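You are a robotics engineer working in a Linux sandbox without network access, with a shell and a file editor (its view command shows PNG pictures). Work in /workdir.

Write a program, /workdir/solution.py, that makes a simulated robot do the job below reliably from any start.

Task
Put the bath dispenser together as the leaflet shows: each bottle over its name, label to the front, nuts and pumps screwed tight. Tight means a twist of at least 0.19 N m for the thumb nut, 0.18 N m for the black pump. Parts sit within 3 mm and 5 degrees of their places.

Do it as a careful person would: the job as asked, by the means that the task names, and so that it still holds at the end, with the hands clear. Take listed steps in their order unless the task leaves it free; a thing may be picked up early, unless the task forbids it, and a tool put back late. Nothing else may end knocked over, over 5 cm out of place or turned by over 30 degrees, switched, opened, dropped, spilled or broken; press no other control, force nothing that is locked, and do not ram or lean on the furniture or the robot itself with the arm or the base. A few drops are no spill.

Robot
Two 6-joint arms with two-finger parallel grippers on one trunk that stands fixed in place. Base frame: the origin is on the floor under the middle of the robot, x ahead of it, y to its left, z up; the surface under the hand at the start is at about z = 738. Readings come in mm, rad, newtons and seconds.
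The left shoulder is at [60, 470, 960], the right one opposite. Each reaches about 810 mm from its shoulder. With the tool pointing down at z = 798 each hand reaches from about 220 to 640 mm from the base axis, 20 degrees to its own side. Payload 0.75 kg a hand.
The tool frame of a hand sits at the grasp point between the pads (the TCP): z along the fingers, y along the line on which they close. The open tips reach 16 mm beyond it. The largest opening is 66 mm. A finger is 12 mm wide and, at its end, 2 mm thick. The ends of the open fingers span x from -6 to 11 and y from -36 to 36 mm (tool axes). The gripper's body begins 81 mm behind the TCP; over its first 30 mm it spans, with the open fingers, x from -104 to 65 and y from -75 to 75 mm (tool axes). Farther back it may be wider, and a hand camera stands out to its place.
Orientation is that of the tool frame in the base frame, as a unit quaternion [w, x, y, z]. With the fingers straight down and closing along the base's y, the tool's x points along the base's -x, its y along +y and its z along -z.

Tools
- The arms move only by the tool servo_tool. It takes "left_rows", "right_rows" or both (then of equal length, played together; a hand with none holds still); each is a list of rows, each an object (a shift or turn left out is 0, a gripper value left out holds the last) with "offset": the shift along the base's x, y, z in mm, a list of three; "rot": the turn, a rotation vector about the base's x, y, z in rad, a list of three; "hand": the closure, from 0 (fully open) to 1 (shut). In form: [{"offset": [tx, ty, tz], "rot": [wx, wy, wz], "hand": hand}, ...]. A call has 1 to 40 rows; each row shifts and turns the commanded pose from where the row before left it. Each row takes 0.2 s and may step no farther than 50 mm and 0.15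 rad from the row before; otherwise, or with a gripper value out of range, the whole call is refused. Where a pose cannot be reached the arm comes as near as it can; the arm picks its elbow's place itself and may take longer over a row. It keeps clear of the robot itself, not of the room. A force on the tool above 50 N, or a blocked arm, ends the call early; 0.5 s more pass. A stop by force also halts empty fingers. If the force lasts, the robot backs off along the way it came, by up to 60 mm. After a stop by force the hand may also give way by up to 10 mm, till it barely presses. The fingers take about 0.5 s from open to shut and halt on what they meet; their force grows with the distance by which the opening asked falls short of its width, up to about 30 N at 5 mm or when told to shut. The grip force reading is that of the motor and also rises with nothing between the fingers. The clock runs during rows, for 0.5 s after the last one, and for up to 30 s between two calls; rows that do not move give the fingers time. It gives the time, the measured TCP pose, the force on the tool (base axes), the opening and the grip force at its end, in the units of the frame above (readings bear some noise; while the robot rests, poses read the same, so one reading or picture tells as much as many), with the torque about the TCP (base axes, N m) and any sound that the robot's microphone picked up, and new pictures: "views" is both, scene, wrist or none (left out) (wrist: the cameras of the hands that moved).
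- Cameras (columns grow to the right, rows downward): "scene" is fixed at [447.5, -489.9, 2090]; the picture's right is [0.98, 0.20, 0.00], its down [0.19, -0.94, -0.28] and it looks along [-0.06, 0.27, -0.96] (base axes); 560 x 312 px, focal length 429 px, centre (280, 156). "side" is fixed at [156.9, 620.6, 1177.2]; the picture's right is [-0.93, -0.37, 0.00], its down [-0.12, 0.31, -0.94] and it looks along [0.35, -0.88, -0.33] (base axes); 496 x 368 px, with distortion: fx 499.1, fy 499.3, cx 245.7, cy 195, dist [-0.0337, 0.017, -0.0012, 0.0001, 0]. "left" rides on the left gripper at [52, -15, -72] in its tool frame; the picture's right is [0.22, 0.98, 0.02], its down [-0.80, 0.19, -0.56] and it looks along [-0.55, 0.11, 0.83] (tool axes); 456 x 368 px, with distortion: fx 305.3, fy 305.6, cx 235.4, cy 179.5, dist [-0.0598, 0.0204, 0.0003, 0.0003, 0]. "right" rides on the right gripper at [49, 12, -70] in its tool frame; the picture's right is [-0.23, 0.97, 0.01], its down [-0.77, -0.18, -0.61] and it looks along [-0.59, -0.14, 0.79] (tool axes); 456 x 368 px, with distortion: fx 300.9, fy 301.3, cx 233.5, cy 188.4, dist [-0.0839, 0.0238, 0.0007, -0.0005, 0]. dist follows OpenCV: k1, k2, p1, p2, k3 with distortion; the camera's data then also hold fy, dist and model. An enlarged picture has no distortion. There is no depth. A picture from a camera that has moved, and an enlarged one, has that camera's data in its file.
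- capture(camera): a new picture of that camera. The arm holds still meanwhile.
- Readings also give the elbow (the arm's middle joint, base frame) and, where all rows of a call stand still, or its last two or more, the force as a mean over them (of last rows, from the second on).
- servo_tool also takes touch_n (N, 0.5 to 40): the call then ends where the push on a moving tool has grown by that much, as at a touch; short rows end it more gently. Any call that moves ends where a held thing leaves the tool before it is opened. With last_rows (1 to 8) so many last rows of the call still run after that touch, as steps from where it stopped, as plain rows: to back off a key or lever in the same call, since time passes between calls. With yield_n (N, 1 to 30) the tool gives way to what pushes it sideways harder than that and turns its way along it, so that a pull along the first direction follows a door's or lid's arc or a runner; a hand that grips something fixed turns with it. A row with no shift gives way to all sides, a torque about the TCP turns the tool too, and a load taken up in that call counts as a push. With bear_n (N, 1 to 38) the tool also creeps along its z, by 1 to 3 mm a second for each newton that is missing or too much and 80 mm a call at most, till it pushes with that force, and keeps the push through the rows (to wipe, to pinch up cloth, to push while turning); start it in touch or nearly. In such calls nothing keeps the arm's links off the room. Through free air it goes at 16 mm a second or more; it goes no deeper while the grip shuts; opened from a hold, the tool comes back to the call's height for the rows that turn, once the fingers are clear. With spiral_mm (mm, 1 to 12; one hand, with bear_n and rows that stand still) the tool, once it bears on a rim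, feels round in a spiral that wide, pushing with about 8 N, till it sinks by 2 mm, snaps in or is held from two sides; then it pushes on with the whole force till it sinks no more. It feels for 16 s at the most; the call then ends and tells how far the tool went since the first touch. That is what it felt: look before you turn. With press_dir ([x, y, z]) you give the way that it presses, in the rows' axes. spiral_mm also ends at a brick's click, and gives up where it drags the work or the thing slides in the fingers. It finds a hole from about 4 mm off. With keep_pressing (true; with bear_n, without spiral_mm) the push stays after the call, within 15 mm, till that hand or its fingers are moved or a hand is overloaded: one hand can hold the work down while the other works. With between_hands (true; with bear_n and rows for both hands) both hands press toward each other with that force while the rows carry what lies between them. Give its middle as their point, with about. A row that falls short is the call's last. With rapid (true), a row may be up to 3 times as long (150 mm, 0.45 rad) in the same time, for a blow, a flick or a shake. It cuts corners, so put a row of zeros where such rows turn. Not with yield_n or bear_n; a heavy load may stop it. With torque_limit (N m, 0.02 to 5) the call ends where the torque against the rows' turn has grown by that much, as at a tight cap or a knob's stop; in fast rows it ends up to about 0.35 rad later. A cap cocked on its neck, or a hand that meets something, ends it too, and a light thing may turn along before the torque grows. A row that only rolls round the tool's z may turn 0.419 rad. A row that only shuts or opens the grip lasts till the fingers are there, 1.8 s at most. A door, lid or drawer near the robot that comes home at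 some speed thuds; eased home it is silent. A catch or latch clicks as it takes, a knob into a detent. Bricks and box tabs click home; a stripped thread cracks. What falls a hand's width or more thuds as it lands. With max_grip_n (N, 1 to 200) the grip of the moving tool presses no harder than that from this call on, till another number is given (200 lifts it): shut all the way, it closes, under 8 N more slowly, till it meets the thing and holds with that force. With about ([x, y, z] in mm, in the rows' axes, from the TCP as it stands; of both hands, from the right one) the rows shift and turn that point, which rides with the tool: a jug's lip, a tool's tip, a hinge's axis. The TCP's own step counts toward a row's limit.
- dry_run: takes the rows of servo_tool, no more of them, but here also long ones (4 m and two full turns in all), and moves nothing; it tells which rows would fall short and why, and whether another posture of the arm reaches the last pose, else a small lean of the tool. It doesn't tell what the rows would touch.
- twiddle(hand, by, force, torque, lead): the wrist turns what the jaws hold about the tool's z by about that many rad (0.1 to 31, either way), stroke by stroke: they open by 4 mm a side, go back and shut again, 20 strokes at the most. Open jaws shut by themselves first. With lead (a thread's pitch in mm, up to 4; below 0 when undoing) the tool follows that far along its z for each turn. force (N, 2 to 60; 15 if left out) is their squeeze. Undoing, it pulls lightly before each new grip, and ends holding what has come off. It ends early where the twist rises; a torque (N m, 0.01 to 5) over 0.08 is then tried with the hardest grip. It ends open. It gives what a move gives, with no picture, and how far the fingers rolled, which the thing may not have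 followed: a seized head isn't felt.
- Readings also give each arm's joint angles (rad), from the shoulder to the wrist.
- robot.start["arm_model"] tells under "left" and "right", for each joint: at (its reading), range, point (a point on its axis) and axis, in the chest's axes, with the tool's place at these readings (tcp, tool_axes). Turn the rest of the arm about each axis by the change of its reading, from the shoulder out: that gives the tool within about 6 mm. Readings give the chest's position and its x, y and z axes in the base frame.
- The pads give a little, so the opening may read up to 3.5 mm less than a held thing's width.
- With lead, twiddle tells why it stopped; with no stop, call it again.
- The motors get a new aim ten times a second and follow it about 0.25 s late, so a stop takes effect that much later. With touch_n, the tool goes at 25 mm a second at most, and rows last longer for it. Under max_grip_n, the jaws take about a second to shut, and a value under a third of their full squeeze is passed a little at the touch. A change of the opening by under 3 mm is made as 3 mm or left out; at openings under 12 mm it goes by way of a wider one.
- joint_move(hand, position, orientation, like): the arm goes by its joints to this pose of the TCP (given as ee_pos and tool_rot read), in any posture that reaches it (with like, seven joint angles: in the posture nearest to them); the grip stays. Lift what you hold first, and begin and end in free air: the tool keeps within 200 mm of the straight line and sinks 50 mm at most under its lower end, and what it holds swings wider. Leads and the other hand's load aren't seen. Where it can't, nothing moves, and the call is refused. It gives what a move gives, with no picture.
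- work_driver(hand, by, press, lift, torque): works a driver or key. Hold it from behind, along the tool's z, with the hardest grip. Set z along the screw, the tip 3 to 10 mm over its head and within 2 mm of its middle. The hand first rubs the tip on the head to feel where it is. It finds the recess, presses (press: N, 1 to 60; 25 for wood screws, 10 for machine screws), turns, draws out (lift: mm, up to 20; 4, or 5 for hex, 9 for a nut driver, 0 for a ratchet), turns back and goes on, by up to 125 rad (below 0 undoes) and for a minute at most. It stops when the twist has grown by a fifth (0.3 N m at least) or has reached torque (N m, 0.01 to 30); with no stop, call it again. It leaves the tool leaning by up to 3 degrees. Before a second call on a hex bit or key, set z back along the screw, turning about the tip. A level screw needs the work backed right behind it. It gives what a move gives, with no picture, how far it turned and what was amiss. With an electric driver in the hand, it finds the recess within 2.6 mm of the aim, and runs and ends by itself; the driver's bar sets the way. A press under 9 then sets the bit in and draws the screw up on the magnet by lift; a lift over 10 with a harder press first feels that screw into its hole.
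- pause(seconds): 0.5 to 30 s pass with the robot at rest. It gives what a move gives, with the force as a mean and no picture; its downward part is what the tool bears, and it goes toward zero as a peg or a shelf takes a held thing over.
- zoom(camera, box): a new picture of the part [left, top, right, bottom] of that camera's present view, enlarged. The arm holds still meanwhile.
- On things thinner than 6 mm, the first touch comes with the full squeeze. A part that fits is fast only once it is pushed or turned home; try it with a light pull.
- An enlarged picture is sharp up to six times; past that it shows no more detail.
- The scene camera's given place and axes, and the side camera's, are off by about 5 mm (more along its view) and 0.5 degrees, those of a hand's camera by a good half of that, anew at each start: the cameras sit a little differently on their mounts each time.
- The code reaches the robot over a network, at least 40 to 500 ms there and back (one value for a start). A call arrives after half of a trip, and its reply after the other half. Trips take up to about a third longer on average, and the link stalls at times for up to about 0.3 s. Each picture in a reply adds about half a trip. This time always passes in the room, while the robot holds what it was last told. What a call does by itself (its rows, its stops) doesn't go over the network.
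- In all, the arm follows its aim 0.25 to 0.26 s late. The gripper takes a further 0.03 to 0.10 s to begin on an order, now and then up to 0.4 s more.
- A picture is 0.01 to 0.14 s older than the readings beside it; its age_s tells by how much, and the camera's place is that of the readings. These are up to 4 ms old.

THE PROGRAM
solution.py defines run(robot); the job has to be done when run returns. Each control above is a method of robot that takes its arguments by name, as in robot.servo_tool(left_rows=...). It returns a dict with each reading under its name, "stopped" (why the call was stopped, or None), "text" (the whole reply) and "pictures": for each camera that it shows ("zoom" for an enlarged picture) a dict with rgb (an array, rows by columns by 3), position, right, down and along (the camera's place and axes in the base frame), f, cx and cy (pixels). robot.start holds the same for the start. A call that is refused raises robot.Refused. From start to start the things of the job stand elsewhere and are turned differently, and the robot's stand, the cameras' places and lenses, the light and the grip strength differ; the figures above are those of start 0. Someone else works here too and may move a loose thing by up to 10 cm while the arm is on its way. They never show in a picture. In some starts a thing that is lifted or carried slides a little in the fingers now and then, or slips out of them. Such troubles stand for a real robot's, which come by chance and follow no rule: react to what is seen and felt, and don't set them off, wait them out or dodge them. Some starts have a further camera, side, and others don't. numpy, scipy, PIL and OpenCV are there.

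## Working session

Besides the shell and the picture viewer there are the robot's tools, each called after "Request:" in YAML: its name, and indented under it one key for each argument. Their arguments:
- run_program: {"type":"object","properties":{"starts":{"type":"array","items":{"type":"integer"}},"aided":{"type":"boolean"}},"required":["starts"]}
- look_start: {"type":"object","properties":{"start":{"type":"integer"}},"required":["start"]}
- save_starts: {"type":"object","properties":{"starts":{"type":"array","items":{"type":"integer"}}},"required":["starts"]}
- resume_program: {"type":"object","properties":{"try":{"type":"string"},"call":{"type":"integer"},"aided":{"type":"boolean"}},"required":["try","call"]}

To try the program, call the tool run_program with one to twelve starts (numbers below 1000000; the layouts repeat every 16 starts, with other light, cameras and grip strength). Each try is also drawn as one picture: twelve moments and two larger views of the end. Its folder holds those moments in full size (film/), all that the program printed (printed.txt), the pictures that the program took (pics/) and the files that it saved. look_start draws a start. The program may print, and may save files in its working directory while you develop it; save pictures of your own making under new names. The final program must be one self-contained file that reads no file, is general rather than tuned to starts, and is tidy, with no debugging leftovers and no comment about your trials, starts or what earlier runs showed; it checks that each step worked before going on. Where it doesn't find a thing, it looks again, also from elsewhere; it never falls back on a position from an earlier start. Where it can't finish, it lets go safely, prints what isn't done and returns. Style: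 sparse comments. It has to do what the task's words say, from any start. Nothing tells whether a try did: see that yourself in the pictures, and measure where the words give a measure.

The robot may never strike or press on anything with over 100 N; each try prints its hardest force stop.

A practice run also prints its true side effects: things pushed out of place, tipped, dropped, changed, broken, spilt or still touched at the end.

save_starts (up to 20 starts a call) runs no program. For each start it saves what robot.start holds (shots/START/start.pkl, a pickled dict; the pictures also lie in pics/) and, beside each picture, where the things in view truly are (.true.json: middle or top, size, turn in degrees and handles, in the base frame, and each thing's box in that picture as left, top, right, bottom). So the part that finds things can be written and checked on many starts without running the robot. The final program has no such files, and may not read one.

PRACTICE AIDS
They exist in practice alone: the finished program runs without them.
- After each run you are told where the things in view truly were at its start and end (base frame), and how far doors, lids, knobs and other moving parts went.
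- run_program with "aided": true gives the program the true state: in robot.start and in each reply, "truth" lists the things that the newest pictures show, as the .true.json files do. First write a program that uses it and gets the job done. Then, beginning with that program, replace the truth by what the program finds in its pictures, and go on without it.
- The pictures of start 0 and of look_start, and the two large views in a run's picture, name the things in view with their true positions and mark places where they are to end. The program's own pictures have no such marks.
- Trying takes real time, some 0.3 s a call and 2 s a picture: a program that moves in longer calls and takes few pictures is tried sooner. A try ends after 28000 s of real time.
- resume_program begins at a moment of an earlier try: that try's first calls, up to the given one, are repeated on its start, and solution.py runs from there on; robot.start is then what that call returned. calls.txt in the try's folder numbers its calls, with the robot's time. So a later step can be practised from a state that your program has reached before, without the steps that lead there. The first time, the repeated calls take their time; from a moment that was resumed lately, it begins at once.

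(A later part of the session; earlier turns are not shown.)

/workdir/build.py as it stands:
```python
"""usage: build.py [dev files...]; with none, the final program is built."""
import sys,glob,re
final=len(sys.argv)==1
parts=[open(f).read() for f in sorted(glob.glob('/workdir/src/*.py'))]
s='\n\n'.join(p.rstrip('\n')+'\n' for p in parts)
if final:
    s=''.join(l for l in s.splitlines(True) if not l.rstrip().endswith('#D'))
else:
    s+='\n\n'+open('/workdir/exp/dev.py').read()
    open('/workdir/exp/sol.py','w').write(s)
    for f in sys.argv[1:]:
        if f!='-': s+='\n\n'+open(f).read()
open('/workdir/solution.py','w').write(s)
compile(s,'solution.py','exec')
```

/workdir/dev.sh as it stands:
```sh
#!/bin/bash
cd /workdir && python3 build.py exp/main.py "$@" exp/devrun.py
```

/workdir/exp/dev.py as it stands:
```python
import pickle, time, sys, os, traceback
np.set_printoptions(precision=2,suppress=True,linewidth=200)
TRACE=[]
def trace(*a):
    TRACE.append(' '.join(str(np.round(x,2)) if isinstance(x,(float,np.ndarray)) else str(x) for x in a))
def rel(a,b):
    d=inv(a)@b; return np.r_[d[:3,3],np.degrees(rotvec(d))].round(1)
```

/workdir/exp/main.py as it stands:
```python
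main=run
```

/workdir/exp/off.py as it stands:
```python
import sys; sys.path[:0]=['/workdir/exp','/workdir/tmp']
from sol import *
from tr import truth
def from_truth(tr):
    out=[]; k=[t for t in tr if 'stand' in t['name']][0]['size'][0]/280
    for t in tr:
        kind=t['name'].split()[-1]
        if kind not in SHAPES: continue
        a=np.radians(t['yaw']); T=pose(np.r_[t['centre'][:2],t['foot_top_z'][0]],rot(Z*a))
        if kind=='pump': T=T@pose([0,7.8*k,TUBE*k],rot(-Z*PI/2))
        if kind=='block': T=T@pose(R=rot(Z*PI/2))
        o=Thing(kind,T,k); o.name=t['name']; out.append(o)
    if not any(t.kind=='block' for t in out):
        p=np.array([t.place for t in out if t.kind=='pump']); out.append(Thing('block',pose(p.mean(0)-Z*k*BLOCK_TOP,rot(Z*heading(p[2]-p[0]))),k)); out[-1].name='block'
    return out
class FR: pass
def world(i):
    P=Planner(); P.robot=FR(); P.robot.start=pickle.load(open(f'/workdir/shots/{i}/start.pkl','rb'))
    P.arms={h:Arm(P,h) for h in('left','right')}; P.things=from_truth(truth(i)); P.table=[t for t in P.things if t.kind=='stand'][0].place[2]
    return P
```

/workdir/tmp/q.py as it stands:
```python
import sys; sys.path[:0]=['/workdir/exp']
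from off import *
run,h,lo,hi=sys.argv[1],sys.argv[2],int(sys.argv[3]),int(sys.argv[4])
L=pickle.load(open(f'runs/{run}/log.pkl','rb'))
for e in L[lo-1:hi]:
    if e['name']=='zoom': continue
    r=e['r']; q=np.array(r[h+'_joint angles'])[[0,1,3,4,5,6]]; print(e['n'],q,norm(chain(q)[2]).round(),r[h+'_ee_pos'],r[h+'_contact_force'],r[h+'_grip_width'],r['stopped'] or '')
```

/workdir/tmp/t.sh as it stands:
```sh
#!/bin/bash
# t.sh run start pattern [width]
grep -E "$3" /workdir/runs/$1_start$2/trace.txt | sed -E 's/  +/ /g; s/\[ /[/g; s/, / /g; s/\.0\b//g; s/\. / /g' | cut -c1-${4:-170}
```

Request:
run_program:
  starts: [0,1,5,8,9,10]
  aided: true

```text
start 0: the program ran to its end; ended at 1506 s after 941 calls; force stops 4, the hardest at 50 N; side effects: none; picture: runs/017_start0/film.png
truly, at the start (base frame, mm): shampoo bottle middle [562.0, 59.0, 803.0], turned -111.0 degrees; conditioner bottle middle [339.0, -11.0, 803.0], turned -92.0 degrees; body wash bottle middle [427.0, 109.0, 803.0], turned -106.0 degrees; locking plate middle [595.0, -132.0, 752.0], turned -105.0 degrees; thumb nut middle [319.0, -216.0, 746.0], turned -80.0 degrees; thumb nut middle [576.0, -348.0, 746.0], turned -93.0 degrees; black pump middle [368.0, -433.0, 818.0], turned 4.0 degrees; black pump middle [441.0, -428.0, 818.0], turned 4.0 degrees; black pump middle [514.0, -423.0, 818.0], turned 4.0 degrees; pump block middle [441.0, -420.0, 789.0], turned -86.0 degrees; slate dispenser stand middle [468.0, -154.0, 805.0], turned -96.0 degrees; plate rest middle [590.0, -133.0, 744.0], turned -92.0 degrees
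truly, at the end (base frame, mm): shampoo bottle middle [469.0, -82.0, 817.0], turned -102.0 degrees; conditioner bottle middle [455.0, -152.0, 817.0], turned -102.0 degrees; body wash bottle middle [440.0, -221.0, 817.0], turned -102.0 degrees; locking plate middle [455.0, -151.0, 858.0], turned -102.0 degrees; thumb nut middle [481.0, -34.0, 868.0], turned -153.0 degrees; thumb nut middle [431.0, -268.0, 868.0], turned -30.0 degrees; black pump middle [465.0, -89.0, 844.0], turned -33.0 degrees; black pump middle [441.0, -428.0, 818.0], turned 4.0 degrees; black pump middle [514.0, -423.0, 818.0], turned 4.0 degrees
Trying again: the stand has moved
Trying again: the pump cannot be set down as it is held
Trying again: the arm was stopped on its way
Trying again: the pump is not where it was
Trying again: the fingers missed the pump
Not done: the pump could not be fitted
real 1304

start 1: the program ran to its end; ended at 598 s after 419 calls; force stops 0; side effects: none; picture: runs/017_start1/film.png
truly, at the start (base frame, mm): shampoo bottle middle [636.0, 143.0, 808.0], turned -92.0 degrees; conditioner bottle middle [545.0, 273.0, 808.0], turned -67.0 degrees; body wash bottle middle [379.0, 121.0, 808.0], turned -179.0 degrees; locking plate middle [596.0, -80.0, 754.0], turned -97.0 degrees; thumb nut middle [358.0, -300.0, 748.0], turned -58.0 degrees; thumb nut middle [492.0, -284.0, 748.0], turned -99.0 degrees; black pump middle [443.0, -405.0, 824.0], turned 8.0 degrees; black pump middle [519.0, -394.0, 824.0], turned 8.0 degrees; black pump middle [595.0, -384.0, 824.0], turned 8.0 degrees; slate dispenser stand middle [478.0, -83.0, 810.0], turned -107.0 degrees; pump block middle [518.0, -386.0, 794.0], turned -82.0 degrees; plate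 rest middle [591.0, -81.0, 746.0], turned -111.0 degrees; leaflet middle [749.0, -93.0, 863.0], turned -100.0 degrees
truly, at the end (base frame, mm): shampoo bottle middle [499.0, -13.0, 822.0], turned -107.0 degrees; conditioner bottle middle [478.0, -83.0, 822.0], turned -106.0 degrees; body wash bottle middle [248.0, 52.0, 766.0], turned -104.0 degrees; locking plate middle [596.0, -80.0, 754.0], turned -97.0 degrees; thumb nut middle [358.0, -300.0, 748.0], turned -58.0 degrees; thumb nut middle [492.0, -284.0, 748.0], turned -99.0 degrees; black pump middle [443.0, -405.0, 824.0], turned 8.0 degrees; black pump middle [519.0, -394.0, 824.0], turned 8.0 degrees; black pump middle [595.0, -384.0, 824.0], turned 8.0 degrees
Trying again: the bottle slipped out of the fingers
Trying again: the bottle is not where it was
Trying again: the fingers missed the bottle
Trying again: the fingers missed the bottle
Trying again: the fingers missed the bottle
Not done: the bottle could not be fitted
real 454

start 5: the program ran to its end; ended at 1965 s after 1166 calls; force stops 0; side effects: none; picture: runs/017_start5/film.png
truly, at the start (base frame, mm): shampoo bottle middle [597.0, 70.0, 809.0], turned -138.0 degrees; conditioner bottle middle [535.0, 178.0, 809.0], turned -102.0 degrees; body wash bottle middle [368.0, 116.0, 809.0], turned 87.0 degrees; locking plate middle [596.0, -119.0, 759.0], turned -88.0 degrees; thumb nut middle [370.0, -250.0, 753.0], turned -95.0 degrees; thumb nut middle [453.0, -302.0, 753.0], turned -137.0 degrees; black pump middle [338.0, -382.0, 823.0], turned -17.0 degrees; black pump middle [404.0, -407.0, 823.0], turned -21.0 degrees; black pump middle [471.0, -433.0, 823.0], turned -21.0 degrees; pump block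 middle [407.0, -400.0, 795.0], turned -111.0 degrees; slate dispenser stand middle [468.0, -108.0, 810.0], turned -82.0 degrees; plate rest middle [594.0, -117.0, 751.0], turned -99.0 degrees
truly, at the end (base frame, mm): shampoo bottle middle [457.0, -41.0, 822.0], turned -84.0 degrees; conditioner bottle middle [467.0, -108.0, 822.0], turned -84.0 degrees; body wash bottle middle [478.0, -176.0, 822.0], turned -83.0 degrees; locking plate middle [466.0, -109.0, 862.0], turned -81.0 degrees; thumb nut middle [450.0, 6.0, 872.0], turned -133.0 degrees; thumb nut middle [485.0, -223.0, 872.0], turned 135.0 degrees; black pump middle [465.0, -42.0, 848.0], turned 81.0 degrees; black pump middle [463.0, -114.0, 848.0], turned -37.0 degrees; black pump middle [485.0, -177.0, 848.0], turned 83.0 degrees
The dispenser is assembled.
real 1674

start 8: the program ran to its end; ended at 2547 s after 1300 calls; force stops 7, the hardest at 50 N; side effects: none; picture: runs/017_start8/film.png
truly, at the start (base frame, mm): shampoo bottle middle [501.0, 150.0, 814.0], turned -65.0 degrees; conditioner bottle middle [549.0, 39.0, 814.0], turned 107.0 degrees; body wash bottle middle [452.0, 66.0, 814.0], turned -106.0 degrees; locking plate middle [532.0, -263.0, 759.0], turned -119.0 degrees; thumb nut middle [342.0, -366.0, 753.0], turned -107.0 degrees; thumb nut middle [303.0, -322.0, 753.0], turned 103.0 degrees; black pump middle [280.0, -495.0, 830.0], turned 10.0 degrees; black pump middle [357.0, -482.0, 830.0], turned 10.0 degrees; black pump middle [433.0, -469.0, 830.0], turned 10.0 degrees; pump block middle [355.0, -474.0, 799.0], turned -80.0 degrees; slate dispenser stand middle [426.0, -181.0, 815.0], turned -135.0 degrees; plate rest middle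 [529.0, -265.0, 751.0], turned -115.0 degrees
truly, at the end (base frame, mm): shampoo bottle middle [480.0, -127.0, 828.0], turned -137.0 degrees; conditioner bottle middle [427.0, -180.0, 828.0], turned -138.0 degrees; body wash bottle middle [374.0, -232.0, 828.0], turned -138.0 degrees; locking plate middle [427.0, -179.0, 872.0], turned -135.0 degrees; thumb nut middle [337.0, -268.0, 882.0], turned -102.0 degrees; thumb nut middle [516.0, -91.0, 882.0], turned 146.0 degrees; black pump middle [486.0, -132.0, 857.0], turned 50.0 degrees; black pump middle [425.0, -172.0, 857.0], turned -167.0 degrees; black pump middle [372.0, -224.0, 857.0], turned -168.0 degrees
Trying again: the arm was stopped on its way
The dispenser is assembled.
real 1957

start 9: the program ran to its end; ended at 994 s after 624 calls; force stops 32, the hardest at 50 N; side effects: none; picture: runs/017_start9/film.png
truly, at the start (base frame, mm): shampoo bottle middle [529.0, 194.0, 816.0], turned -110.0 degrees; conditioner bottle middle [385.0, 102.0, 816.0], turned -97.0 degrees; body wash bottle middle [612.0, 126.0, 816.0], turned 160.0 degrees; locking plate middle [630.0, -190.0, 760.0], turned -110.0 degrees; thumb nut middle [332.0, -159.0, 754.0], turned -44.0 degrees; thumb nut middle [452.0, -325.0, 754.0], turned -113.0 degrees; black pump middle [429.0, -490.0, 833.0], turned 28.0 degrees; black pump middle [502.0, -458.0, 833.0], turned 24.0 degrees; black pump middle [575.0, -426.0, 833.0], turned 24.0 degrees; slate dispenser stand middle [498.0, -134.0, 818.0], turned -95.0 degrees; plate rest middle [630.0, -194.0, 751.0], turned -92.0 degrees
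truly, at the end (base frame, mm): shampoo bottle middle [503.0, -58.0, 831.0], turned -95.0 degrees; conditioner bottle middle [497.0, -134.0, 831.0], turned -95.0 degrees; body wash bottle middle [334.0, 15.0, 816.0], turned -150.0 degrees; locking plate middle [630.0, -190.0, 760.0], turned -110.0 degrees; thumb nut middle [332.0, -159.0, 754.0], turned -44.0 degrees; thumb nut middle [452.0, -325.0, 754.0], turned -113.0 degrees; black pump middle [429.0, -490.0, 833.0], turned 28.0 degrees; black pump middle [502.0, -458.0, 833.0], turned 24.0 degrees; black pump middle [575.0, -426.0, 833.0], turned 24.0 degrees
Trying again: the arm was stopped on its way
Trying again: the arm was stopped on its way
Trying again: the arm was stopped on its way
Trying again: the arm was stopped on its way
Trying again: the arm was stopped on its way
Trying again: the arm was stopped on its way
Trying again: the arm was stopped on its way
Not done: the bottle could not be fitted
real 728

start 10: the program ran to its end; ended at 624 s after 462 calls; force stops 0; side effects: none; picture: runs/017_start10/film.png
truly, at the start (base frame, mm): shampoo bottle middle [460.0, 174.0, 803.0], turned -77.0 degrees; conditioner bottle middle [568.0, 252.0, 803.0], turned -51.0 degrees; body wash bottle middle [353.0, 199.0, 803.0], turned -23.0 degrees; locking plate middle [616.0, 42.0, 748.0], turned -92.0 degrees; thumb nut middle [401.0, -204.0, 741.0], turned -92.0 degrees; thumb nut middle [642.0, -172.0, 741.0], turned -111.0 degrees; black pump middle [424.0, -391.0, 819.0], turned 26.0 degrees; black pump middle [496.0, -357.0, 819.0], turned 26.0 degrees; black pump middle [567.0, -322.0, 819.0], turned 26.0 degrees; pump block middle [492.0, -349.0, 788.0],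 turned -64.0 degrees; slate dispenser stand middle [482.0, -32.0, 804.0], turned -86.0 degrees; plate rest middle [613.0, 40.0, 739.0], turned -73.0 degrees
truly, at the end (base frame, mm): shampoo bottle middle [477.0, 45.0, 817.0], turned -86.0 degrees; conditioner bottle middle [481.0, -32.0, 817.0], turned -86.0 degrees; body wash bottle middle [488.0, -108.0, 817.0], turned -86.0 degrees; locking plate middle [646.0, 95.0, 743.0], turned -100.0 degrees; thumb nut middle [401.0, -204.0, 741.0], turned -92.0 degrees; thumb nut middle [642.0, -172.0, 741.0], turned -111.0 degrees; black pump middle [424.0, -391.0, 819.0], turned 26.0 degrees; black pump middle [496.0, -357.0, 819.0], turned 26.0 degrees; black pump middle [567.0, -322.0, 819.0], turned 26.0 degrees
Trying again: the plate slipped out of the fingers
Trying again: the fingers missed the plate
Trying again: the fingers missed the plate
Trying again: the plate is not where it was
Trying again: the fingers missed the plate
Trying again: the fingers missed the plate
Not done: the plate could not be fitted
real 504
```

```bash
cd /workdir
tmp/t.sh 017 0 "LEG|TROUBLE|PECK|SEATED|SCREWED|REFOUND|!!.*(force|left the|fell|thud)" 150 | cut -c1-150
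```

```text
100 114 LEG bottle left lean 25 w 48.88 [0 0 85.21] [564.07 56.38 737.45] [290 75 737.45] margin 8
119 161 SEATED bottle [-2.2 -1.1 0 0.2 0.3 -0.4]
124 165 LEG bottle right lean 5 w 48.88 [0 0 83.63] [288.78 77.29 737.6 ] [476.45 -86.12 751.81] margin 8
150 204 PECK bottle 25.2 [0 0.] True [0.2 -0 -5.6 -0.1 -0.1 0.1]
153 208 SEATED bottle [0.5 -1.3 -0.6 -0.1 -0.3 -0.1]
171 234 LEG bottle right lean 0 w 48.88 [0 0 83.16] [341.29 -12.39 737.44] [469.33 -156.26 751.79] margin 8
195 268 PECK bottle 25.2 [0 0.] True [0.5 -1.6 -5.3 -0.5 -0.3 -0.3]
198 272 SEATED bottle [1.3 -1.4 -1.2 -0.4 -0.4 0.2]
215 288 LEG bottle left lean 0 w 48.88 [0 0 83.16] [428.67 106.7 737.46] [335 15 737.45] margin 8
234 315 SEATED bottle [-1.9 -0.9 -0.5 -0.3 0.4 0.2]
239 320 LEG bottle right lean 0 w 48.88 [0 0 83.16] [334.83 17.47 736.98] [462.34 -226.28 751.74] margin 8
261 355 PECK bottle 25.2 [0 0.] True [1.3 -1.1 -5.3 -0.1 -0.3 -0.6]
264 359 SEATED bottle [1.9 -1.3 -0.9 -0.6 -0.2 -0.1]
281 376 LEG plate right lean 15 w 43.01 [-35.19 0 1.88] [596.31 -134.23 745.69] [469.37 -156.2 855.53] margin 8
304 406 PECK plate 27.1 [0 0.] True [0.9 1.8 -6.8 0.6 0.5 0.6]
311 411 PECK plate 15 [0 0.] True [-0.7 0.8 -5.1 0.1 0.1 -0 ]
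314 415 SEATED plate [0.9 -0.3 -0.7 0.6 0.2 -0.2]
328 424 LEG nut right lean 10 w 24.44 [0 0 8.12] [319.6 -217.69 737.46] [481.26 -37.23 865.8 ] margin 8
352 458 PECK nut 4.5 [0 0.] True [0.1 -0 -2.7 -0.2 0.1 -0.4]
353 459 SEATED nut [0.4 0.4 -0 -0.1 0.1 -0.5]
613 911 SCREWED nut 2 6.45 [-124.76 0.2 125.85]
622 916 LEG nut right lean 5 w 24.44 [0 0 8.01] [577 -351.08 737.45] [457.07 -273.13 865.73] margin 8
648 952 PECK nut 4.5 [0 0.] True [0.2 0.3 -4.5 0.1 0.2 0.2]
649 953 SEATED nut [0 0.1 -0.2 0.2 0.2 0.2]
755 1200 SCREWED nut 2 6.2 [122.16 -0.27 125.84]
764 1207 LEG pump right lean 10 w 31.28 [0 0 9.09] [367.17 -427.74 840.26] [476.39 -84.09 871.65] margin 8
785 1238 PECK pump 99.1 [0 0.] True [-0.5 -0.8 -4.9 -0.3 0.3 -0.4]
794 1248 PECK pump 10.6 [0 0.] True [-2 -1.1 -8.4 -0.3 0.4 -0.2]
795 1249 SEATED pump [-1.3 -0.5 1.6 -0.3 0.3 -0.1]
864 1404 TROUBLE the stand has moved
877 1414 REFOUND stand [469.18 -154.32 737.21] [(np.float64(0.6) array([402 -100 737.])) (np.float64(0.58) array([394 -137 737.]))]
877 1414 LEG pump right lean 10 w 31.28 [0 0 9.09] [478.23 -81.39 866.62] [476.46 -84.34 871.65] margin 8
890 1436 TROUBLE the pump cannot be set down as it is held
894 1441 !! stopped in row 4 (right hand): the force on the tool passed its limit at 50 N (the readings are from after the stop); the commanded pose i
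895 1442 !! stopped in row 6 (right hand): the force on the tool passed its limit at 50 N (the readings are from after the stop); the commanded pose i
896 1444 !! stopped in row 7 (right hand): the force on the tool passed its limit at 50 N (the readings are from after the stop); the commanded pose i
897 1449 !! stopped in row 21 (right hand): the force on the tool passed its limit at 50 N (the readings are from after the stop); the commanded pose 
897 1449 TROUBLE the arm was stopped on its way
912 1462 REFOUND stand [469.18 -154.32 737.21] [(np.float64(0.52) array([387 -137 737.])) (np.float64(0.51) array([398 -92 737.]))]
912 1462 LEG pump right lean 10 w 31.28 [0 0 9.09] [469.43 -86.19 890 ] [476.46 -84.34 871.65] margin 8
916 1474 TROUBLE the pump is not where it was
926 1480 REFOUND stand [469.18 -154.32 737.21] [(np.float64(0.53) array([394 -108 737.])) (np.float64(0.52) array([387 -137 737.]))]
926 1480 LEG pump right lean 10 w 31.28 [0 0 9.09] [469.41 -86.33 890 ] [476.46 -84.34 871.65] margin 8
936 1496 TROUBLE the fingers missed the pump
```

View /workdir/runs/017_start5/film.png

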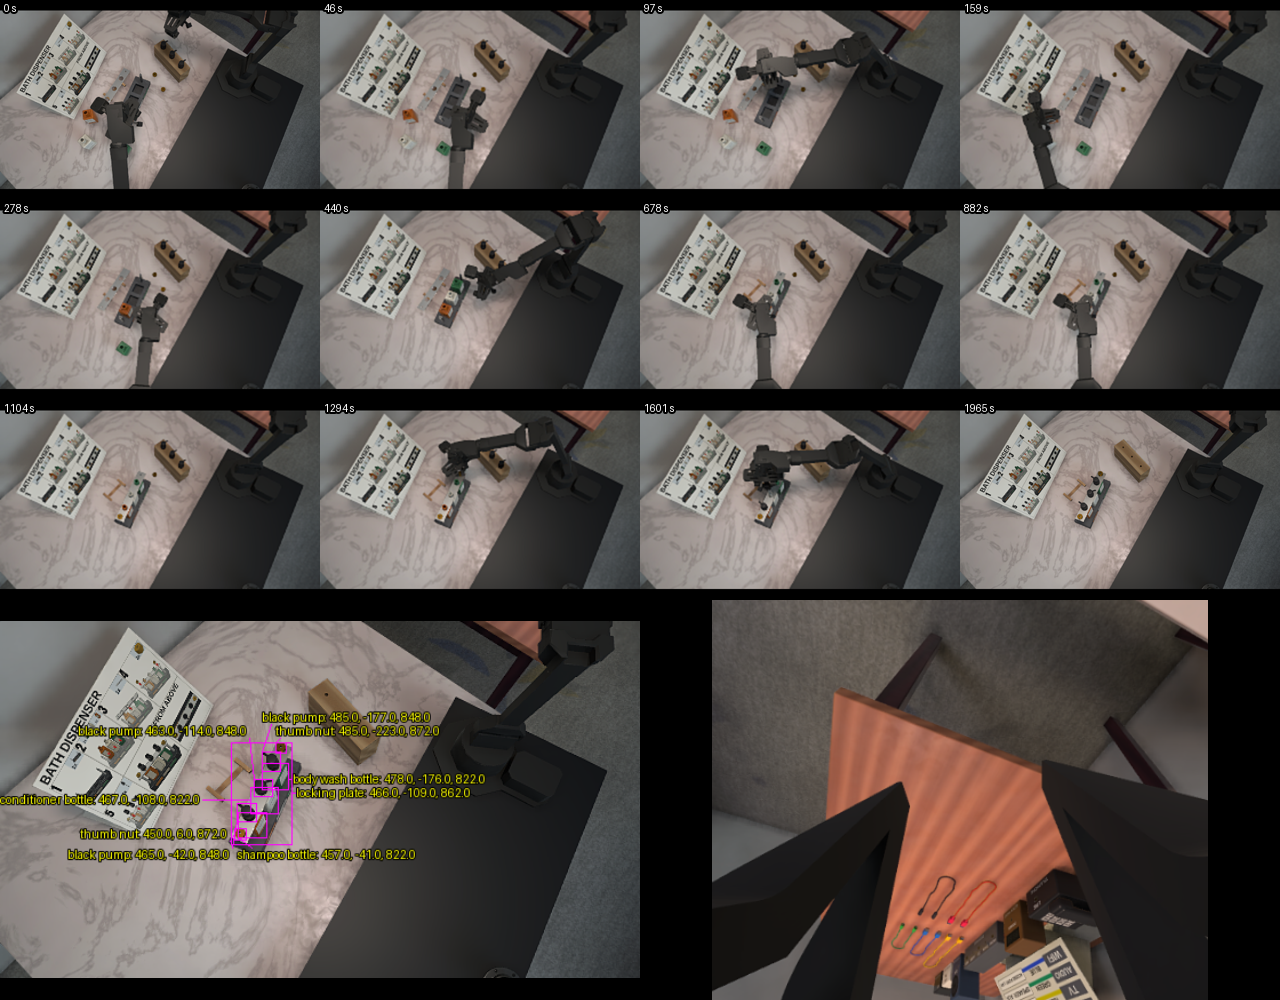

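```bash
cd /workdir && tmp/t.sh 017 0 "stroke pump|locate (pump|stand)" 150 | tail -32 | head -22; echo; tmp/t.sh 017 5 "stroke pump|SCREWED" 150; echo;  tmp/t.sh 017 8 "stroke pump|SCREWED" 150;  tmp/t.sh 017 0 "stroke nut" 150 | tail -18
```

```text
802 1256 locate pump 0.86 [-0.8 -0.4 0.3 0 0 -0.7]
806 1267 stroke pump right 90 of 90 0.09 False tw 0.03 w 30.4 [-1.4 -2.1 2.7] [0.58 0.74 -0.78] z 139.48
811 1278 locate pump 0.87 [-0.6 0.3 -0 0 0 -1.2]
816 1291 stroke pump right 169 of 170 0.09 False tw 0.07 w 29.9 [-11.6 -12.4 -0.1] [0.34 -0.07 -1.09] z 138.72
821 1303 locate pump 0.87 [-0.9 0.7 -0.2 -0 -0 0.6]
826 1319 stroke pump right 170 of 170 0.09 False tw 0.07 w 29.4 [-3.9 -4.8 -0.4] [0.21 0.71 -1.53] z 137.18
831 1330 locate pump 0.88 [-0.6 -0.2 0.1 0 -0 0 ]
837 1348 stroke pump right 170 of 170 0.09 False tw 0 w 30.4 [14.2 12.6 9.2] [1.56 0.03 -1.29] z 135.91
842 1360 locate pump 0.9 [-0.5 -0.2 -0 0 0 -0.8]
847 1374 stroke pump right 170 of 170 0.09 False tw 0.06 w 30.4 [-11.3 -11.9 -0.4] [0.22 1.36 -0.56] z 134.53
852 1386 locate pump 0.9 [-0.3 -0.3 0.1 -0 -0 1.4]
857 1397 stroke pump right 106 of 170 0.09 True tw -0.12 w 29.9 [12.9 11.9 5.5] [-2.18 1.37 -1.08] z 133.27
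862 1404 locate pump 0.77 [-4.4 -1 -0.1 -0 -0 3.4]
864 1404 locate stand 0.28 LOST
877 1414 locate stand 0.31 LOST
877 1414 locate pump 0.51 [0.1 0.1 -0 -0 0 0 ]
877 1414 locate pump 0.52 [-0 0.2 0 -0 0 -0.3]
877 1414 locate pump 0.62 [0.1 -0 0 -0 -0 0.7]
881 1425 locate pump 0.75 [-0.1 0.1 0 0 0 -3.4]
884 1428 locate pump 0.73 [0.2 -0 -0 0 0 -0.9]
890 1436 locate pump 0.43 [-3.4 0.1 0.2 -0.1 13.5 0 ]
912 1462 locate stand 0.31 LOST

686 1099 SCREWED nut 2 5.69 [-122.3 -1.55 126.13]
811 1358 SCREWED nut 2 5.09 [122.64 -0.48 125.98]
864 1432 stroke pump right 145 of 145 0.09 False tw 0.09 w 28.9 [-12 -16 -0.2] [-0 1.49 -1.02] z 138.13
874 1458 stroke pump right 150 of 150 0.09 False tw 0.11 w 29.1 [-10.4 -13 0 ] [-0.11 0.72 -1.26] z 136.82
883 1474 stroke pump right 50 of 50 0.09 False tw 0.07 w 29.1 [-12.2 -16 0.2] [-0.56 0.46 -0.53] z 135.43
895 1505 stroke pump right 150 of 150 0.09 False tw 0.1 w 29.1 [-14.7 -18.1 0.4] [-0.05 1.2 -1.51] z 135.2
904 1528 stroke pump right 140 of 150 0.09 True tw -0.13 w 28.9 [13.3 15.6 5.8] [1.12 1.28 -1.02] z 133.76
913 1544 stroke pump right 9 of 26 0.26 True tw 0.04 w 29.1 [5 6.5 2 ] [-0.22 1.05 0.83] z 132.91
926 1561 stroke pump right 1 of 26 0.26 True tw 0.07 w 29.1 [7.8 7 3.4] [0.48 0.84 0.75] z 132.63
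928 1564 SCREWED pump 2 1.79 [-71.5 -0.3 132.63]
987 1654 stroke pump right 214 of 215 0.09 False tw 0.08 w 29.1 [16 13.8 -0.3] [-0.09 1.15 -1.17] z 138.19
997 1684 stroke pump right 214 of 215 0.09 False tw 0.05 w 29.4 [17 14.9 0.6] [0.26 1.1 -1.18] z 136.35
1006 1709 stroke pump right 201 of 215 0.09 True tw -0.11 w 28.9 [0.1 0.2 -0.8] [1.3 -0.37 -1.86] z 134.57
1015 1735 stroke pump right 14 of 26 0.26 True tw 0.05 w 29.1 [7.5 6 2.6] [-0.21 0.75 0.67] z 132.61
1024 1750 stroke pump right 0 of 26 0.26 True tw 0.02 w 28.9 [4.2 4.5 1.1] [-0.54 0.55 0.37] z 132.37
1026 1753 SCREWED pump 2 1.79 [0.41 0.12 132.37]
1120 1860 stroke pump right 214 of 215 0.09 False tw 0.02 w 29.4 [12.2 7.3 -2.6] [1.21 0.3 -1.1 ] z 137.97
1129 1884 stroke pump right 215 of 215 0.09 False tw 0.08 w 29.1 [15.3 10 -1.1] [0.7 1.55 -1.21] z 136.02
1139 1914 stroke pump right 204 of 215 0.09 True tw -0.12 w 29.1 [5.8 3.5 3.5] [0.58 -0.65 -1.72] z 134.33
1151 1935 stroke pump right 1 of 26 0.26 True tw -0.02 w 28.3 [7.7 5.9 3.9] [-0.3 1.17 -0.16] z 132.48
1163 1955 stroke pump right 10 of 26 0.26 True tw 0.04 w 28.3 [8.3 4.9 2.6] [-0.66 0.38 -0.85] z 132.42
1165 1958 SCREWED pump 2 1.79 [72.79 -0.11 132.34]

789 1488 SCREWED nut 2 6.67 [-124.36 0.02 125.07]
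994 1942 SCREWED nut 2 6.72 [121.99 -0.86 125.6 ]
1065 2060 stroke pump right 215 of 215 0.09 False tw 0.02 w 31 [-7.1 -5.1 -4.1] [-0.48 -0.14 -0.16] z 137.55
1076 2093 stroke pump right 215 of 215 0.09 False tw 0.07 w 31 [19.8 16.5 0.3] [-1.01 1 -1.44] z 135.35
1087 2123 stroke pump right 191 of 215 0.09 True tw -0.11 w 31.9 [0.6 1 0.8] [1.42 -0.69 -2.16] z 133.65
1096 2143 stroke pump right 1 of 26 0.26 True tw 0.03 w 31.9 [5.1 4 3.7] [-0.48 0.32 -0.07] z 131.95
1109 2162 stroke pump right 0 of 26 0.26 True tw 0.03 w 32 [5.5 3.7 1.5] [-0.37 -0.09 0.11] z 131.92
1111 2166 SCREWED pump 2 1.73 [-72.21 0.4 131.92]
1168 2257 stroke pump right 214 of 215 0.09 False tw 0.09 w 31.1 [16.1 12.4 -1.5] [1.07 0.62 -1.37] z 137.47
1177 2287 stroke pump right 214 of 215 0.09 False tw 0.1 w 31.9 [13.4 11 -3.1] [-0.57 1.24 -2.32] z 135.26
1186 2312 stroke pump right 179 of 215 0.09 True tw 0.01 w 31.9 [-6.7 -3.9 -2.8] [1.43 -0.87 -1.33] z 133.34
1195 2336 stroke pump right 13 of 26 0.26 True tw 0.02 w 31.9 [-4.9 -4.1 -2.6] [-0.63 -0.01 -0.62] z 132.02
1204 2349 stroke pump right 0 of 26 0.26 True tw 0.02 w 31.7 [-5.6 -5.1 -2 ] [0.31 -0.51 0.18] z 131.81
1206 2352 SCREWED pump 2 1.73 [0.22 0.5 131.81]
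1261 2444 stroke pump right 215 of 215 0.09 False tw 0 w 31.1 [10.1 6.8 -0.5] [0.88 0.46 -2.24] z 137.46
1270 2474 stroke pump right 215 of 215 0.09 False tw 0.08 w 31.9 [3.1 3 -7.9] [-0.28 0.55 -1.87] z 135.31
1279 2501 stroke pump right 184 of 215 0.09 True tw 0.02 w 31.9 [-0.7 0 -0.9] [0.4 -1.38 -1.6 ] z 133.6
1288 2524 stroke pump right 7 of 26 0.26 True tw 0.02 w 31.9 [-2.1 -1.5 -0.1] [-0.18 0.13 0.04] z 131.87
1297 2538 stroke pump right 0 of 26 0.26 True tw 0.02 w 31.7 [-2.3 0.1 0.7] [0.42 -0.03 0.29] z 131.81
1299 2541 SCREWED pump 2 1.73 [72.16 0.57 131.81]
576 848 stroke nut right 25 of 26 0.26 False tw 0.23 w 24.4 [16.6 13 -0.1] [0.05 0.35 -0.27] z 125.55
587 858 stroke nut right 1 of 120 0.12 True tw -0.26 w 22.9 [-16.6 -13 0.4] [-0.03 0.41 0.7 ] z 125.74
596 880 stroke nut right 24 of 26 0.26 False tw 0.29 w 24.4 [20 17.8 -3 ] [0.17 0.29 0.27] z 125.36
604 893 stroke nut right 7 of 26 0.26 True tw 0 w 22.9 [1.4 1.6 0.8] [0.29 -0.2 -0.89] z 125.55
611 908 stroke nut right 9 of 26 0.26 True tw 0.12 w 23.1 [11.4 10 3.4] [-0.12 0.61 0.15] z 125.88
661 980 stroke nut right 215 of 215 0.09 False tw 0.03 w 22.9 [12.8 5.3 -3.3] [0.74 0.38 -0.34] z 131.98
670 1001 stroke nut right 215 of 215 0.09 False tw 0.09 w 23.9 [11.4 5.1 3.4] [-0.36 0.38 -0.32] z 131.3
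677 1021 stroke nut right 215 of 215 0.09 False tw -0.03 w 24.4 [11.9 6.4 -0.8] [0.66 -0.89 -0.79] z 130.76
684 1041 stroke nut right 215 of 215 0.09 False tw 0 w 24.2 [7.8 4.4 -1.6] [0.63 -0.07 -0.88] z 130.16
691 1059 stroke nut right 215 of 215 0.09 False tw 0.03 w 22.9 [11.8 5.2 3 ] [0.27 -0.34 -0.32] z 129.88
699 1080 stroke nut right 215 of 215 0.09 False tw 0.05 w 22.6 [11.8 6.1 -0.9] [-0.08 0.01 -1.01] z 129.06
706 1096 stroke nut right 215 of 215 0.09 False tw 0.06 w 23.7 [10.7 5.1 -1.9] [0.59 -0.17 -0.85] z 128.24
713 1116 stroke nut right 215 of 215 0.09 False tw 0.03 w 24.4 [11.6 6.8 -2.2] [0.52 -0.43 -1.21] z 127.99
720 1136 stroke nut right 215 of 215 0.09 False tw -0.05 w 24.2 [8.6 3.8 -2.8] [0.31 -0.68 -0.69] z 127.36
727 1155 stroke nut right 215 of 215 0.09 False tw 0.01 w 22.9 [8.5 5.1 -3.4] [0.93 -0.13 -0.63] z 126.68
735 1168 stroke nut right 60 of 215 0.09 True tw 0.11 w 23.4 [-1.1 0.3 0.4] [1.04 0.63 0.19] z 126.19
743 1182 stroke nut right 12 of 26 0.26 True tw 0.01 w 22.6 [0.9 0.8 0.6] [1.69 -0.14 0.23] z 125.77
753 1197 stroke nut right 14 of 26 0.26 True tw 0.02 w 22.6 [-0.5 -0.4 0.3] [0.99 0.08 -0.35] z 125.88
```

```bash
cd /workdir && tmp/t.sh 017 9 "LEG|TROUBLE|PECK|SEATED|face|!!" 110 | head -32; tmp/t.sh 017 8 "LEG|TROUBLE|!!.*force" 110 | head -30
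```

```text
106 129 LEG bottle left lean 0 w 53.21 [0 0 90.26] [531.34 196.06 745.19] [335 -15 745.19] margin 8
120 171 !! stopped in row 4 (left hand): the force on the tool passed its limit at 50 N (the readings are from
121 172 !! stopped in row 5 (left hand): the force on the tool passed its limit at 50 N (the readings are from
122 175 !! stopped in row 9 (left hand): the force on the tool passed its limit at 50 N (the readings are from
123 178 !! stopped in row 13 (left hand): the force on the tool passed its limit at 50 N (the readings are fro
123 178 TROUBLE the arm was stopped on its way
144 206 face 0 True [-1.3 0 0 0 ]
148 218 face 1 True [-1 -1.3 0 0 ]
151 224 face 2 True [-1 -1 1.74 0 ]
151 224 LEG bottle left lean 0 w 53.21 [0 0 90.26] [514.82 209.62 745.19] [335 -15 745.19] margin 8
170 254 SEATED bottle [-2 -0.6 -0.4 -0.2 0.1 0.2]
175 258 LEG bottle right lean 15 w 53.21 [0 0 91.58] [332.72 -11.2 745.03] [506.17 -55.35 760.37] margin 8
204 304 PECK bottle 25.2 [0 0.] True [0.8 -1.4 -4.8 -0.1 0.1 0.6]
208 310 SEATED bottle [0.5 -1 -0.2 0 -0.3 0.2]
217 329 face 0 True [2.49 0 -1 -1 ]
228 336 LEG bottle left lean 0 w 53.21 [0 0 90.26] [387.34 104.39 745.21] [335 15 745.19] margin 8
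249 370 SEATED bottle [0 -1.1 0.1 -0.1 0.5 0.3]
254 375 LEG bottle right lean 0 w 53.21 [0 0 90.26] [333.18 14.81 745.26] [500.16 -131.81 760.46] margin 8
269 402 !! stopped in row 3 (right hand): the force on the tool passed its limit at 50 N (the readings are fro
270 404 !! stopped in row 5 (right hand): the force on the tool passed its limit at 50 N (the readings are fro
271 406 !! stopped in row 7 (right hand): the force on the tool passed its limit at 50 N (the readings are fro
272 409 !! stopped in row 11 (right hand): the force on the tool passed its limit at 50 N (the readings are fr
272 409 TROUBLE the arm was stopped on its way
293 437 face 0 True [-1.3 0 0 0 ]
296 442 face 1 True [-2.04 -1.3 0 0 ]
300 458 face 2 True [-1 -1 -1.3 0 ]
300 458 LEG bottle right lean 0 w 53.21 [0 0 90.26] [325.78 -1.92 745.18] [500.15 -131.82 760.5 ] margin 8
324 497 PECK bottle 25.2 [0 0.] False [-2 0.9 2.1 0.3 0.3 -0.6]
331 502 !! stopped in row 2 (right hand): the force on the tool passed its limit at 50 N (the readings are fro
335 507 !! stopped in row 2 (right hand): the force on the tool passed its limit at 50 N (the readings are fro
338 511 !! stopped in row 2 (right hand): the force on the tool passed its limit at 50 N (the readings are fro
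340 514 !! stopped in row 2 (right hand): the force on the tool passed its limit at 50 N (the readings are fro
109 140 LEG bottle left lean 0 w 51.59 [0 0 87.61] [507.01 151.9 743.61] [335 15 743.61] margin 8
133 206 LEG bottle right lean 0 w 51.59 [0 0 87.61] [333.74 18.49 742.66] [484.93 -126.49 758.56] margin 8
183 285 LEG bottle left lean 25 w 51.59 [0 0 89.65] [554.88 40.54 743.62] [335 15 743.61] margin 8
198 319 !! stopped in row 3 (left hand): the force on the tool passed its limit at 50 N (the readings are from
199 320 !! stopped in row 5 (left hand): the force on the tool passed its limit at 50 N (the readings are from
200 323 !! stopped in row 8 (left hand): the force on the tool passed its limit at 50 N (the readings are from
201 325 !! stopped in row 9 (left hand): the force on the tool passed its limit at 50 N (the readings are from
201 325 TROUBLE the arm was stopped on its way
228 373 LEG bottle left lean 20 w 51.59 [0 0 89.31] [542.6 51.51 743.62] [335 15 743.61] margin 8
243 396 !! stopped in row 4 (left hand): the force on the tool passed its limit at 50 N (the readings are from
244 398 !! stopped in row 5 (left hand): the force on the tool passed its limit at 50 N (the readings are from
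245 401 !! stopped in row 11 (left hand): the force on the tool passed its limit at 50 N (the readings are fro
262 468 LEG bottle right lean 0 w 51.59 [0 0 87.61] [332.95 16 743.75] [432.56 -179.44 758.56] margin 8
313 562 LEG bottle left lean 0 w 51.59 [0 0 87.61] [458.62 67.48 743.63] [335 15 743.61] margin 8
338 608 LEG bottle right lean 0 w 51.59 [0 0 87.61] [331.9 18.72 743.64] [380.4 -232.38 758.76] margin 8
398 722 LEG plate right lean 0 w 45.4 [0 0 0.42] [538.5 -261.57 755.36] [432.5 -179.55 868.45] margin 8
450 789 LEG nut right lean 15 w 25.8 [0 0 8.4] [310.01 -320.62 743.63] [521.06 -89.61 879.38] margin 8
801 1494 LEG nut right lean 0 w 25.8 [0 0 8.16] [348.51 -364.8 743.63] [344.47 -267.73 879.35] margin 8
1006 1950 LEG pump right lean -5 w 33.02 [0 0 9.3] [285.86 -486.4 851.94] [485.91 -125.37 885.61] margin 8
1123 2173 LEG pump right lean 0 w 33.02 [0 0 9.19] [362.23 -473.05 852.03] [433.26 -177.96 885.55] margin 8
1218 2358 LEG pump right lean 0 w 33.02 [0 0 9.19] [438.71 -459.85 852.13] [380.57 -230.58 885.66] margin 8
```

```bash
cd /workdir && python3 build.py - && python3 tmp/q.py 017_start9 left 114 128 | cut -c1-140; python3 tmp/q.py 017_start9 right 264 272 | cut -c1-140;  python3 tmp/q.py 017_start9 right 316 342 | cut -c1-140
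```

```text
114 [ 0.53  0.79  1.03  0.02  1.33 -1.38] 554.0 [528.6, 192.9, 853.7] [21.5, -12.1, -2.3] 66.0 
115 [ 0.53  0.79  1.04  0.02  1.31 -1.37] 552.0 [528.7, 192.3, 849.1] [3.8, -1.9, 4.6] 66.0 
116 [ 0.53  0.8   1.04  0.02  1.31 -1.37] 552.0 [528.7, 192.3, 848.7] [-8.0, 3.9, 3.0] 51.2 
117 [ 0.53  0.79  1.    0.02  1.4  -1.37] 558.0 [522.8, 196.2, 861.5] [17.8, -11.4, -20.3] 51.2 
120 [ 0.53  0.8   0.99  0.02  1.46 -1.37] 559.0 [513.5, 201.2, 864.7] [2.3, -0.6, -0.7] 51.2 stopped in row 4 (left hand): the force on the 
121 [ 0.53  0.8   1.    0.01  1.44 -1.37] 558.0 [516.2, 200.2, 861.7] [3.1, -1.1, -1.9] 51.2 stopped in row 5 (left hand): the force on the 
122 [ 0.53  0.79  1.    0.02  1.45 -1.37] 558.0 [514.7, 200.0, 862.6] [3.4, -1.5, -1.6] 51.2 stopped in row 9 (left hand): the force on the 
123 [ 0.53  0.79  1.    0.01  1.44 -1.37] 557.0 [516.9, 200.0, 863.0] [2.8, -1.7, -1.1] 51.2 stopped in row 13 (left hand): the force on the
125 [ 0.53  0.8   1.    0.01  1.43 -1.37] 557.0 [516.2, 200.4, 858.4] [3.0, -1.2, -1.2] 51.2 
126 [ 0.53  0.81  1.01  0.01  1.43 -1.37] 556.0 [515.1, 201.2, 850.9] [-7.4, 4.6, -2.2] 51.2 
127 [ 0.53  0.81  1.01  0.01  1.43 -1.37] 557.0 [515.2, 201.2, 850.9] [-2.9, 1.9, 6.6] 51.2 
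128 [ 0.53  0.81  1.01  0.01  1.43 -1.37] 557.0 [515.2, 201.2, 850.8] [2.3, -0.8, 0.8] 51.2 
264 [ 1.07  0.84  0.95 -0.07  1.36  2.62] 563.0 [334.9, 11.0, 849.7] [0.1, 0.6, 4.6] 66.0 
265 [ 1.07  0.84  0.95 -0.07  1.36  2.62] 563.0 [334.7, 10.9, 848.3] [7.0, 13.9, 9.3] 51.2 
266 [ 1.07  0.85  0.89 -0.07  1.46  2.61] 570.0 [333.3, 6.7, 866.5] [8.1, 15.2, -18.5] 51.2 
269 [ 1.07  0.85  0.9  -0.07  1.47  2.61] 568.0 [331.4, 2.2, 862.2] [-7.2, -12.7, -4.6] 51.2 stopped in row 3 (right hand): the force on the
270 [ 1.07  0.85  0.9  -0.07  1.48  2.62] 569.0 [331.4, 2.2, 864.2] [1.9, 4.1, -1.8] 51.2 stopped in row 5 (right hand): the force on the to
271 [ 1.07  0.85  0.89 -0.07  1.49  2.62] 570.0 [331.0, 1.7, 866.7] [0.7, 0.0, -1.3] 51.2 stopped in row 7 (right hand): the force on the to
272 [ 1.07  0.85  0.9  -0.07  1.48  2.62] 569.0 [330.4, 0.8, 864.0] [0.7, 1.1, -1.5] 51.2 stopped in row 11 (right hand): the force on the t
320 [ 0.68  0.8   0.88 -0.08  1.47  2.28] 571.0 [500.9, -132.8, 897.5] [14.8, 11.8, -5.3] 51.2 
321 [ 0.68  0.8   0.9  -0.08  1.45  2.29] 568.0 [498.2, -135.1, 889.5] [27.6, 22.3, -9.1] 51.2 
322 [ 0.68  0.8   0.88 -0.08  1.48  2.3 ] 571.0 [499.5, -133.2, 897.2] [-11.7, -9.8, -10.9] 51.2 
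323 [ 0.68  0.8   0.87 -0.08  1.48  2.3 ] 571.0 [499.4, -133.0, 897.5] [-5.9, -5.1, -4.9] 51.2 
324 [ 0.68  0.81  0.87 -0.08  1.47  2.3 ] 571.0 [499.8, -132.5, 892.4] [-2.7, -1.7, -2.8] 51.2 
325 [ 0.68  0.81  0.85 -0.08  1.5   2.29] 574.0 [499.1, -132.8, 896.7] [10.4, 7.8, -16.0] 51.2 
330 [ 0.68  0.81  0.87 -0.08  1.48  2.29] 572.0 [499.5, -133.6, 891.5] [36.5, 29.6, -10.6] 51.2 
331 [ 0.68  0.81  0.88 -0.08  1.47  2.29] 571.0 [498.6, -133.4, 889.7] [3.3, 3.0, -2.4] 51.2 stopped in row 2 (right hand): the force on the
332 [ 0.68  0.81  0.88 -0.08  1.46  2.29] 571.0 [499.4, -132.7, 889.0] [28.2, 23.1, -9.3] 51.2 
333 [ 0.68  0.81  0.87 -0.08  1.48  2.29] 572.0 [500.2, -133.9, 892.1] [16.5, 14.0, -15.7] 51.2 
334 [ 0.68  0.81  0.87 -0.07  1.48  2.29] 572.0 [499.1, -132.6, 891.8] [29.5, 25.0, -13.3] 51.2 
335 [ 0.68  0.81  0.88 -0.07  1.47  2.29] 571.0 [499.0, -133.8, 889.1] [3.4, 2.3, -2.6] 51.2 stopped in row 2 (right hand): the force on the
336 [ 0.68  0.81  0.86 -0.07  1.48  2.29] 573.0 [500.9, -132.3, 893.8] [17.1, 13.2, -11.1] 51.2 
337 [ 0.68  0.81  0.87 -0.08  1.48  2.29] 572.0 [501.0, -132.8, 893.1] [30.2, 24.2, -8.7] 51.2 
338 [ 0.68  0.81  0.89 -0.08  1.46  2.29] 569.0 [497.8, -134.5, 885.5] [4.0, 3.9, -1.7] 51.2 stopped in row 2 (right hand): the force on the
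339 [ 0.68  0.81  0.87 -0.08  1.48  2.29] 572.0 [499.3, -132.1, 892.5] [5.2, 5.4, -15.6] 51.2 
340 [ 0.68  0.81  0.9  -0.08  1.46  2.29] 569.0 [498.1, -134.9, 884.3] [4.1, 3.2, -2.3] 51.2 stopped in row 2 (right hand): the force on the
341 [ 0.68  0.81  0.86 -0.08  1.48  2.29] 573.0 [501.9, -132.9, 894.4] [1.8, 1.1, -14.1] 51.2 
342 [ 0.68  0.81  0.88 -0.08  1.47  2.29] 571.0 [499.5, -134.1, 889.4] [31.4, 24.7, -10.0] 51.2 
```

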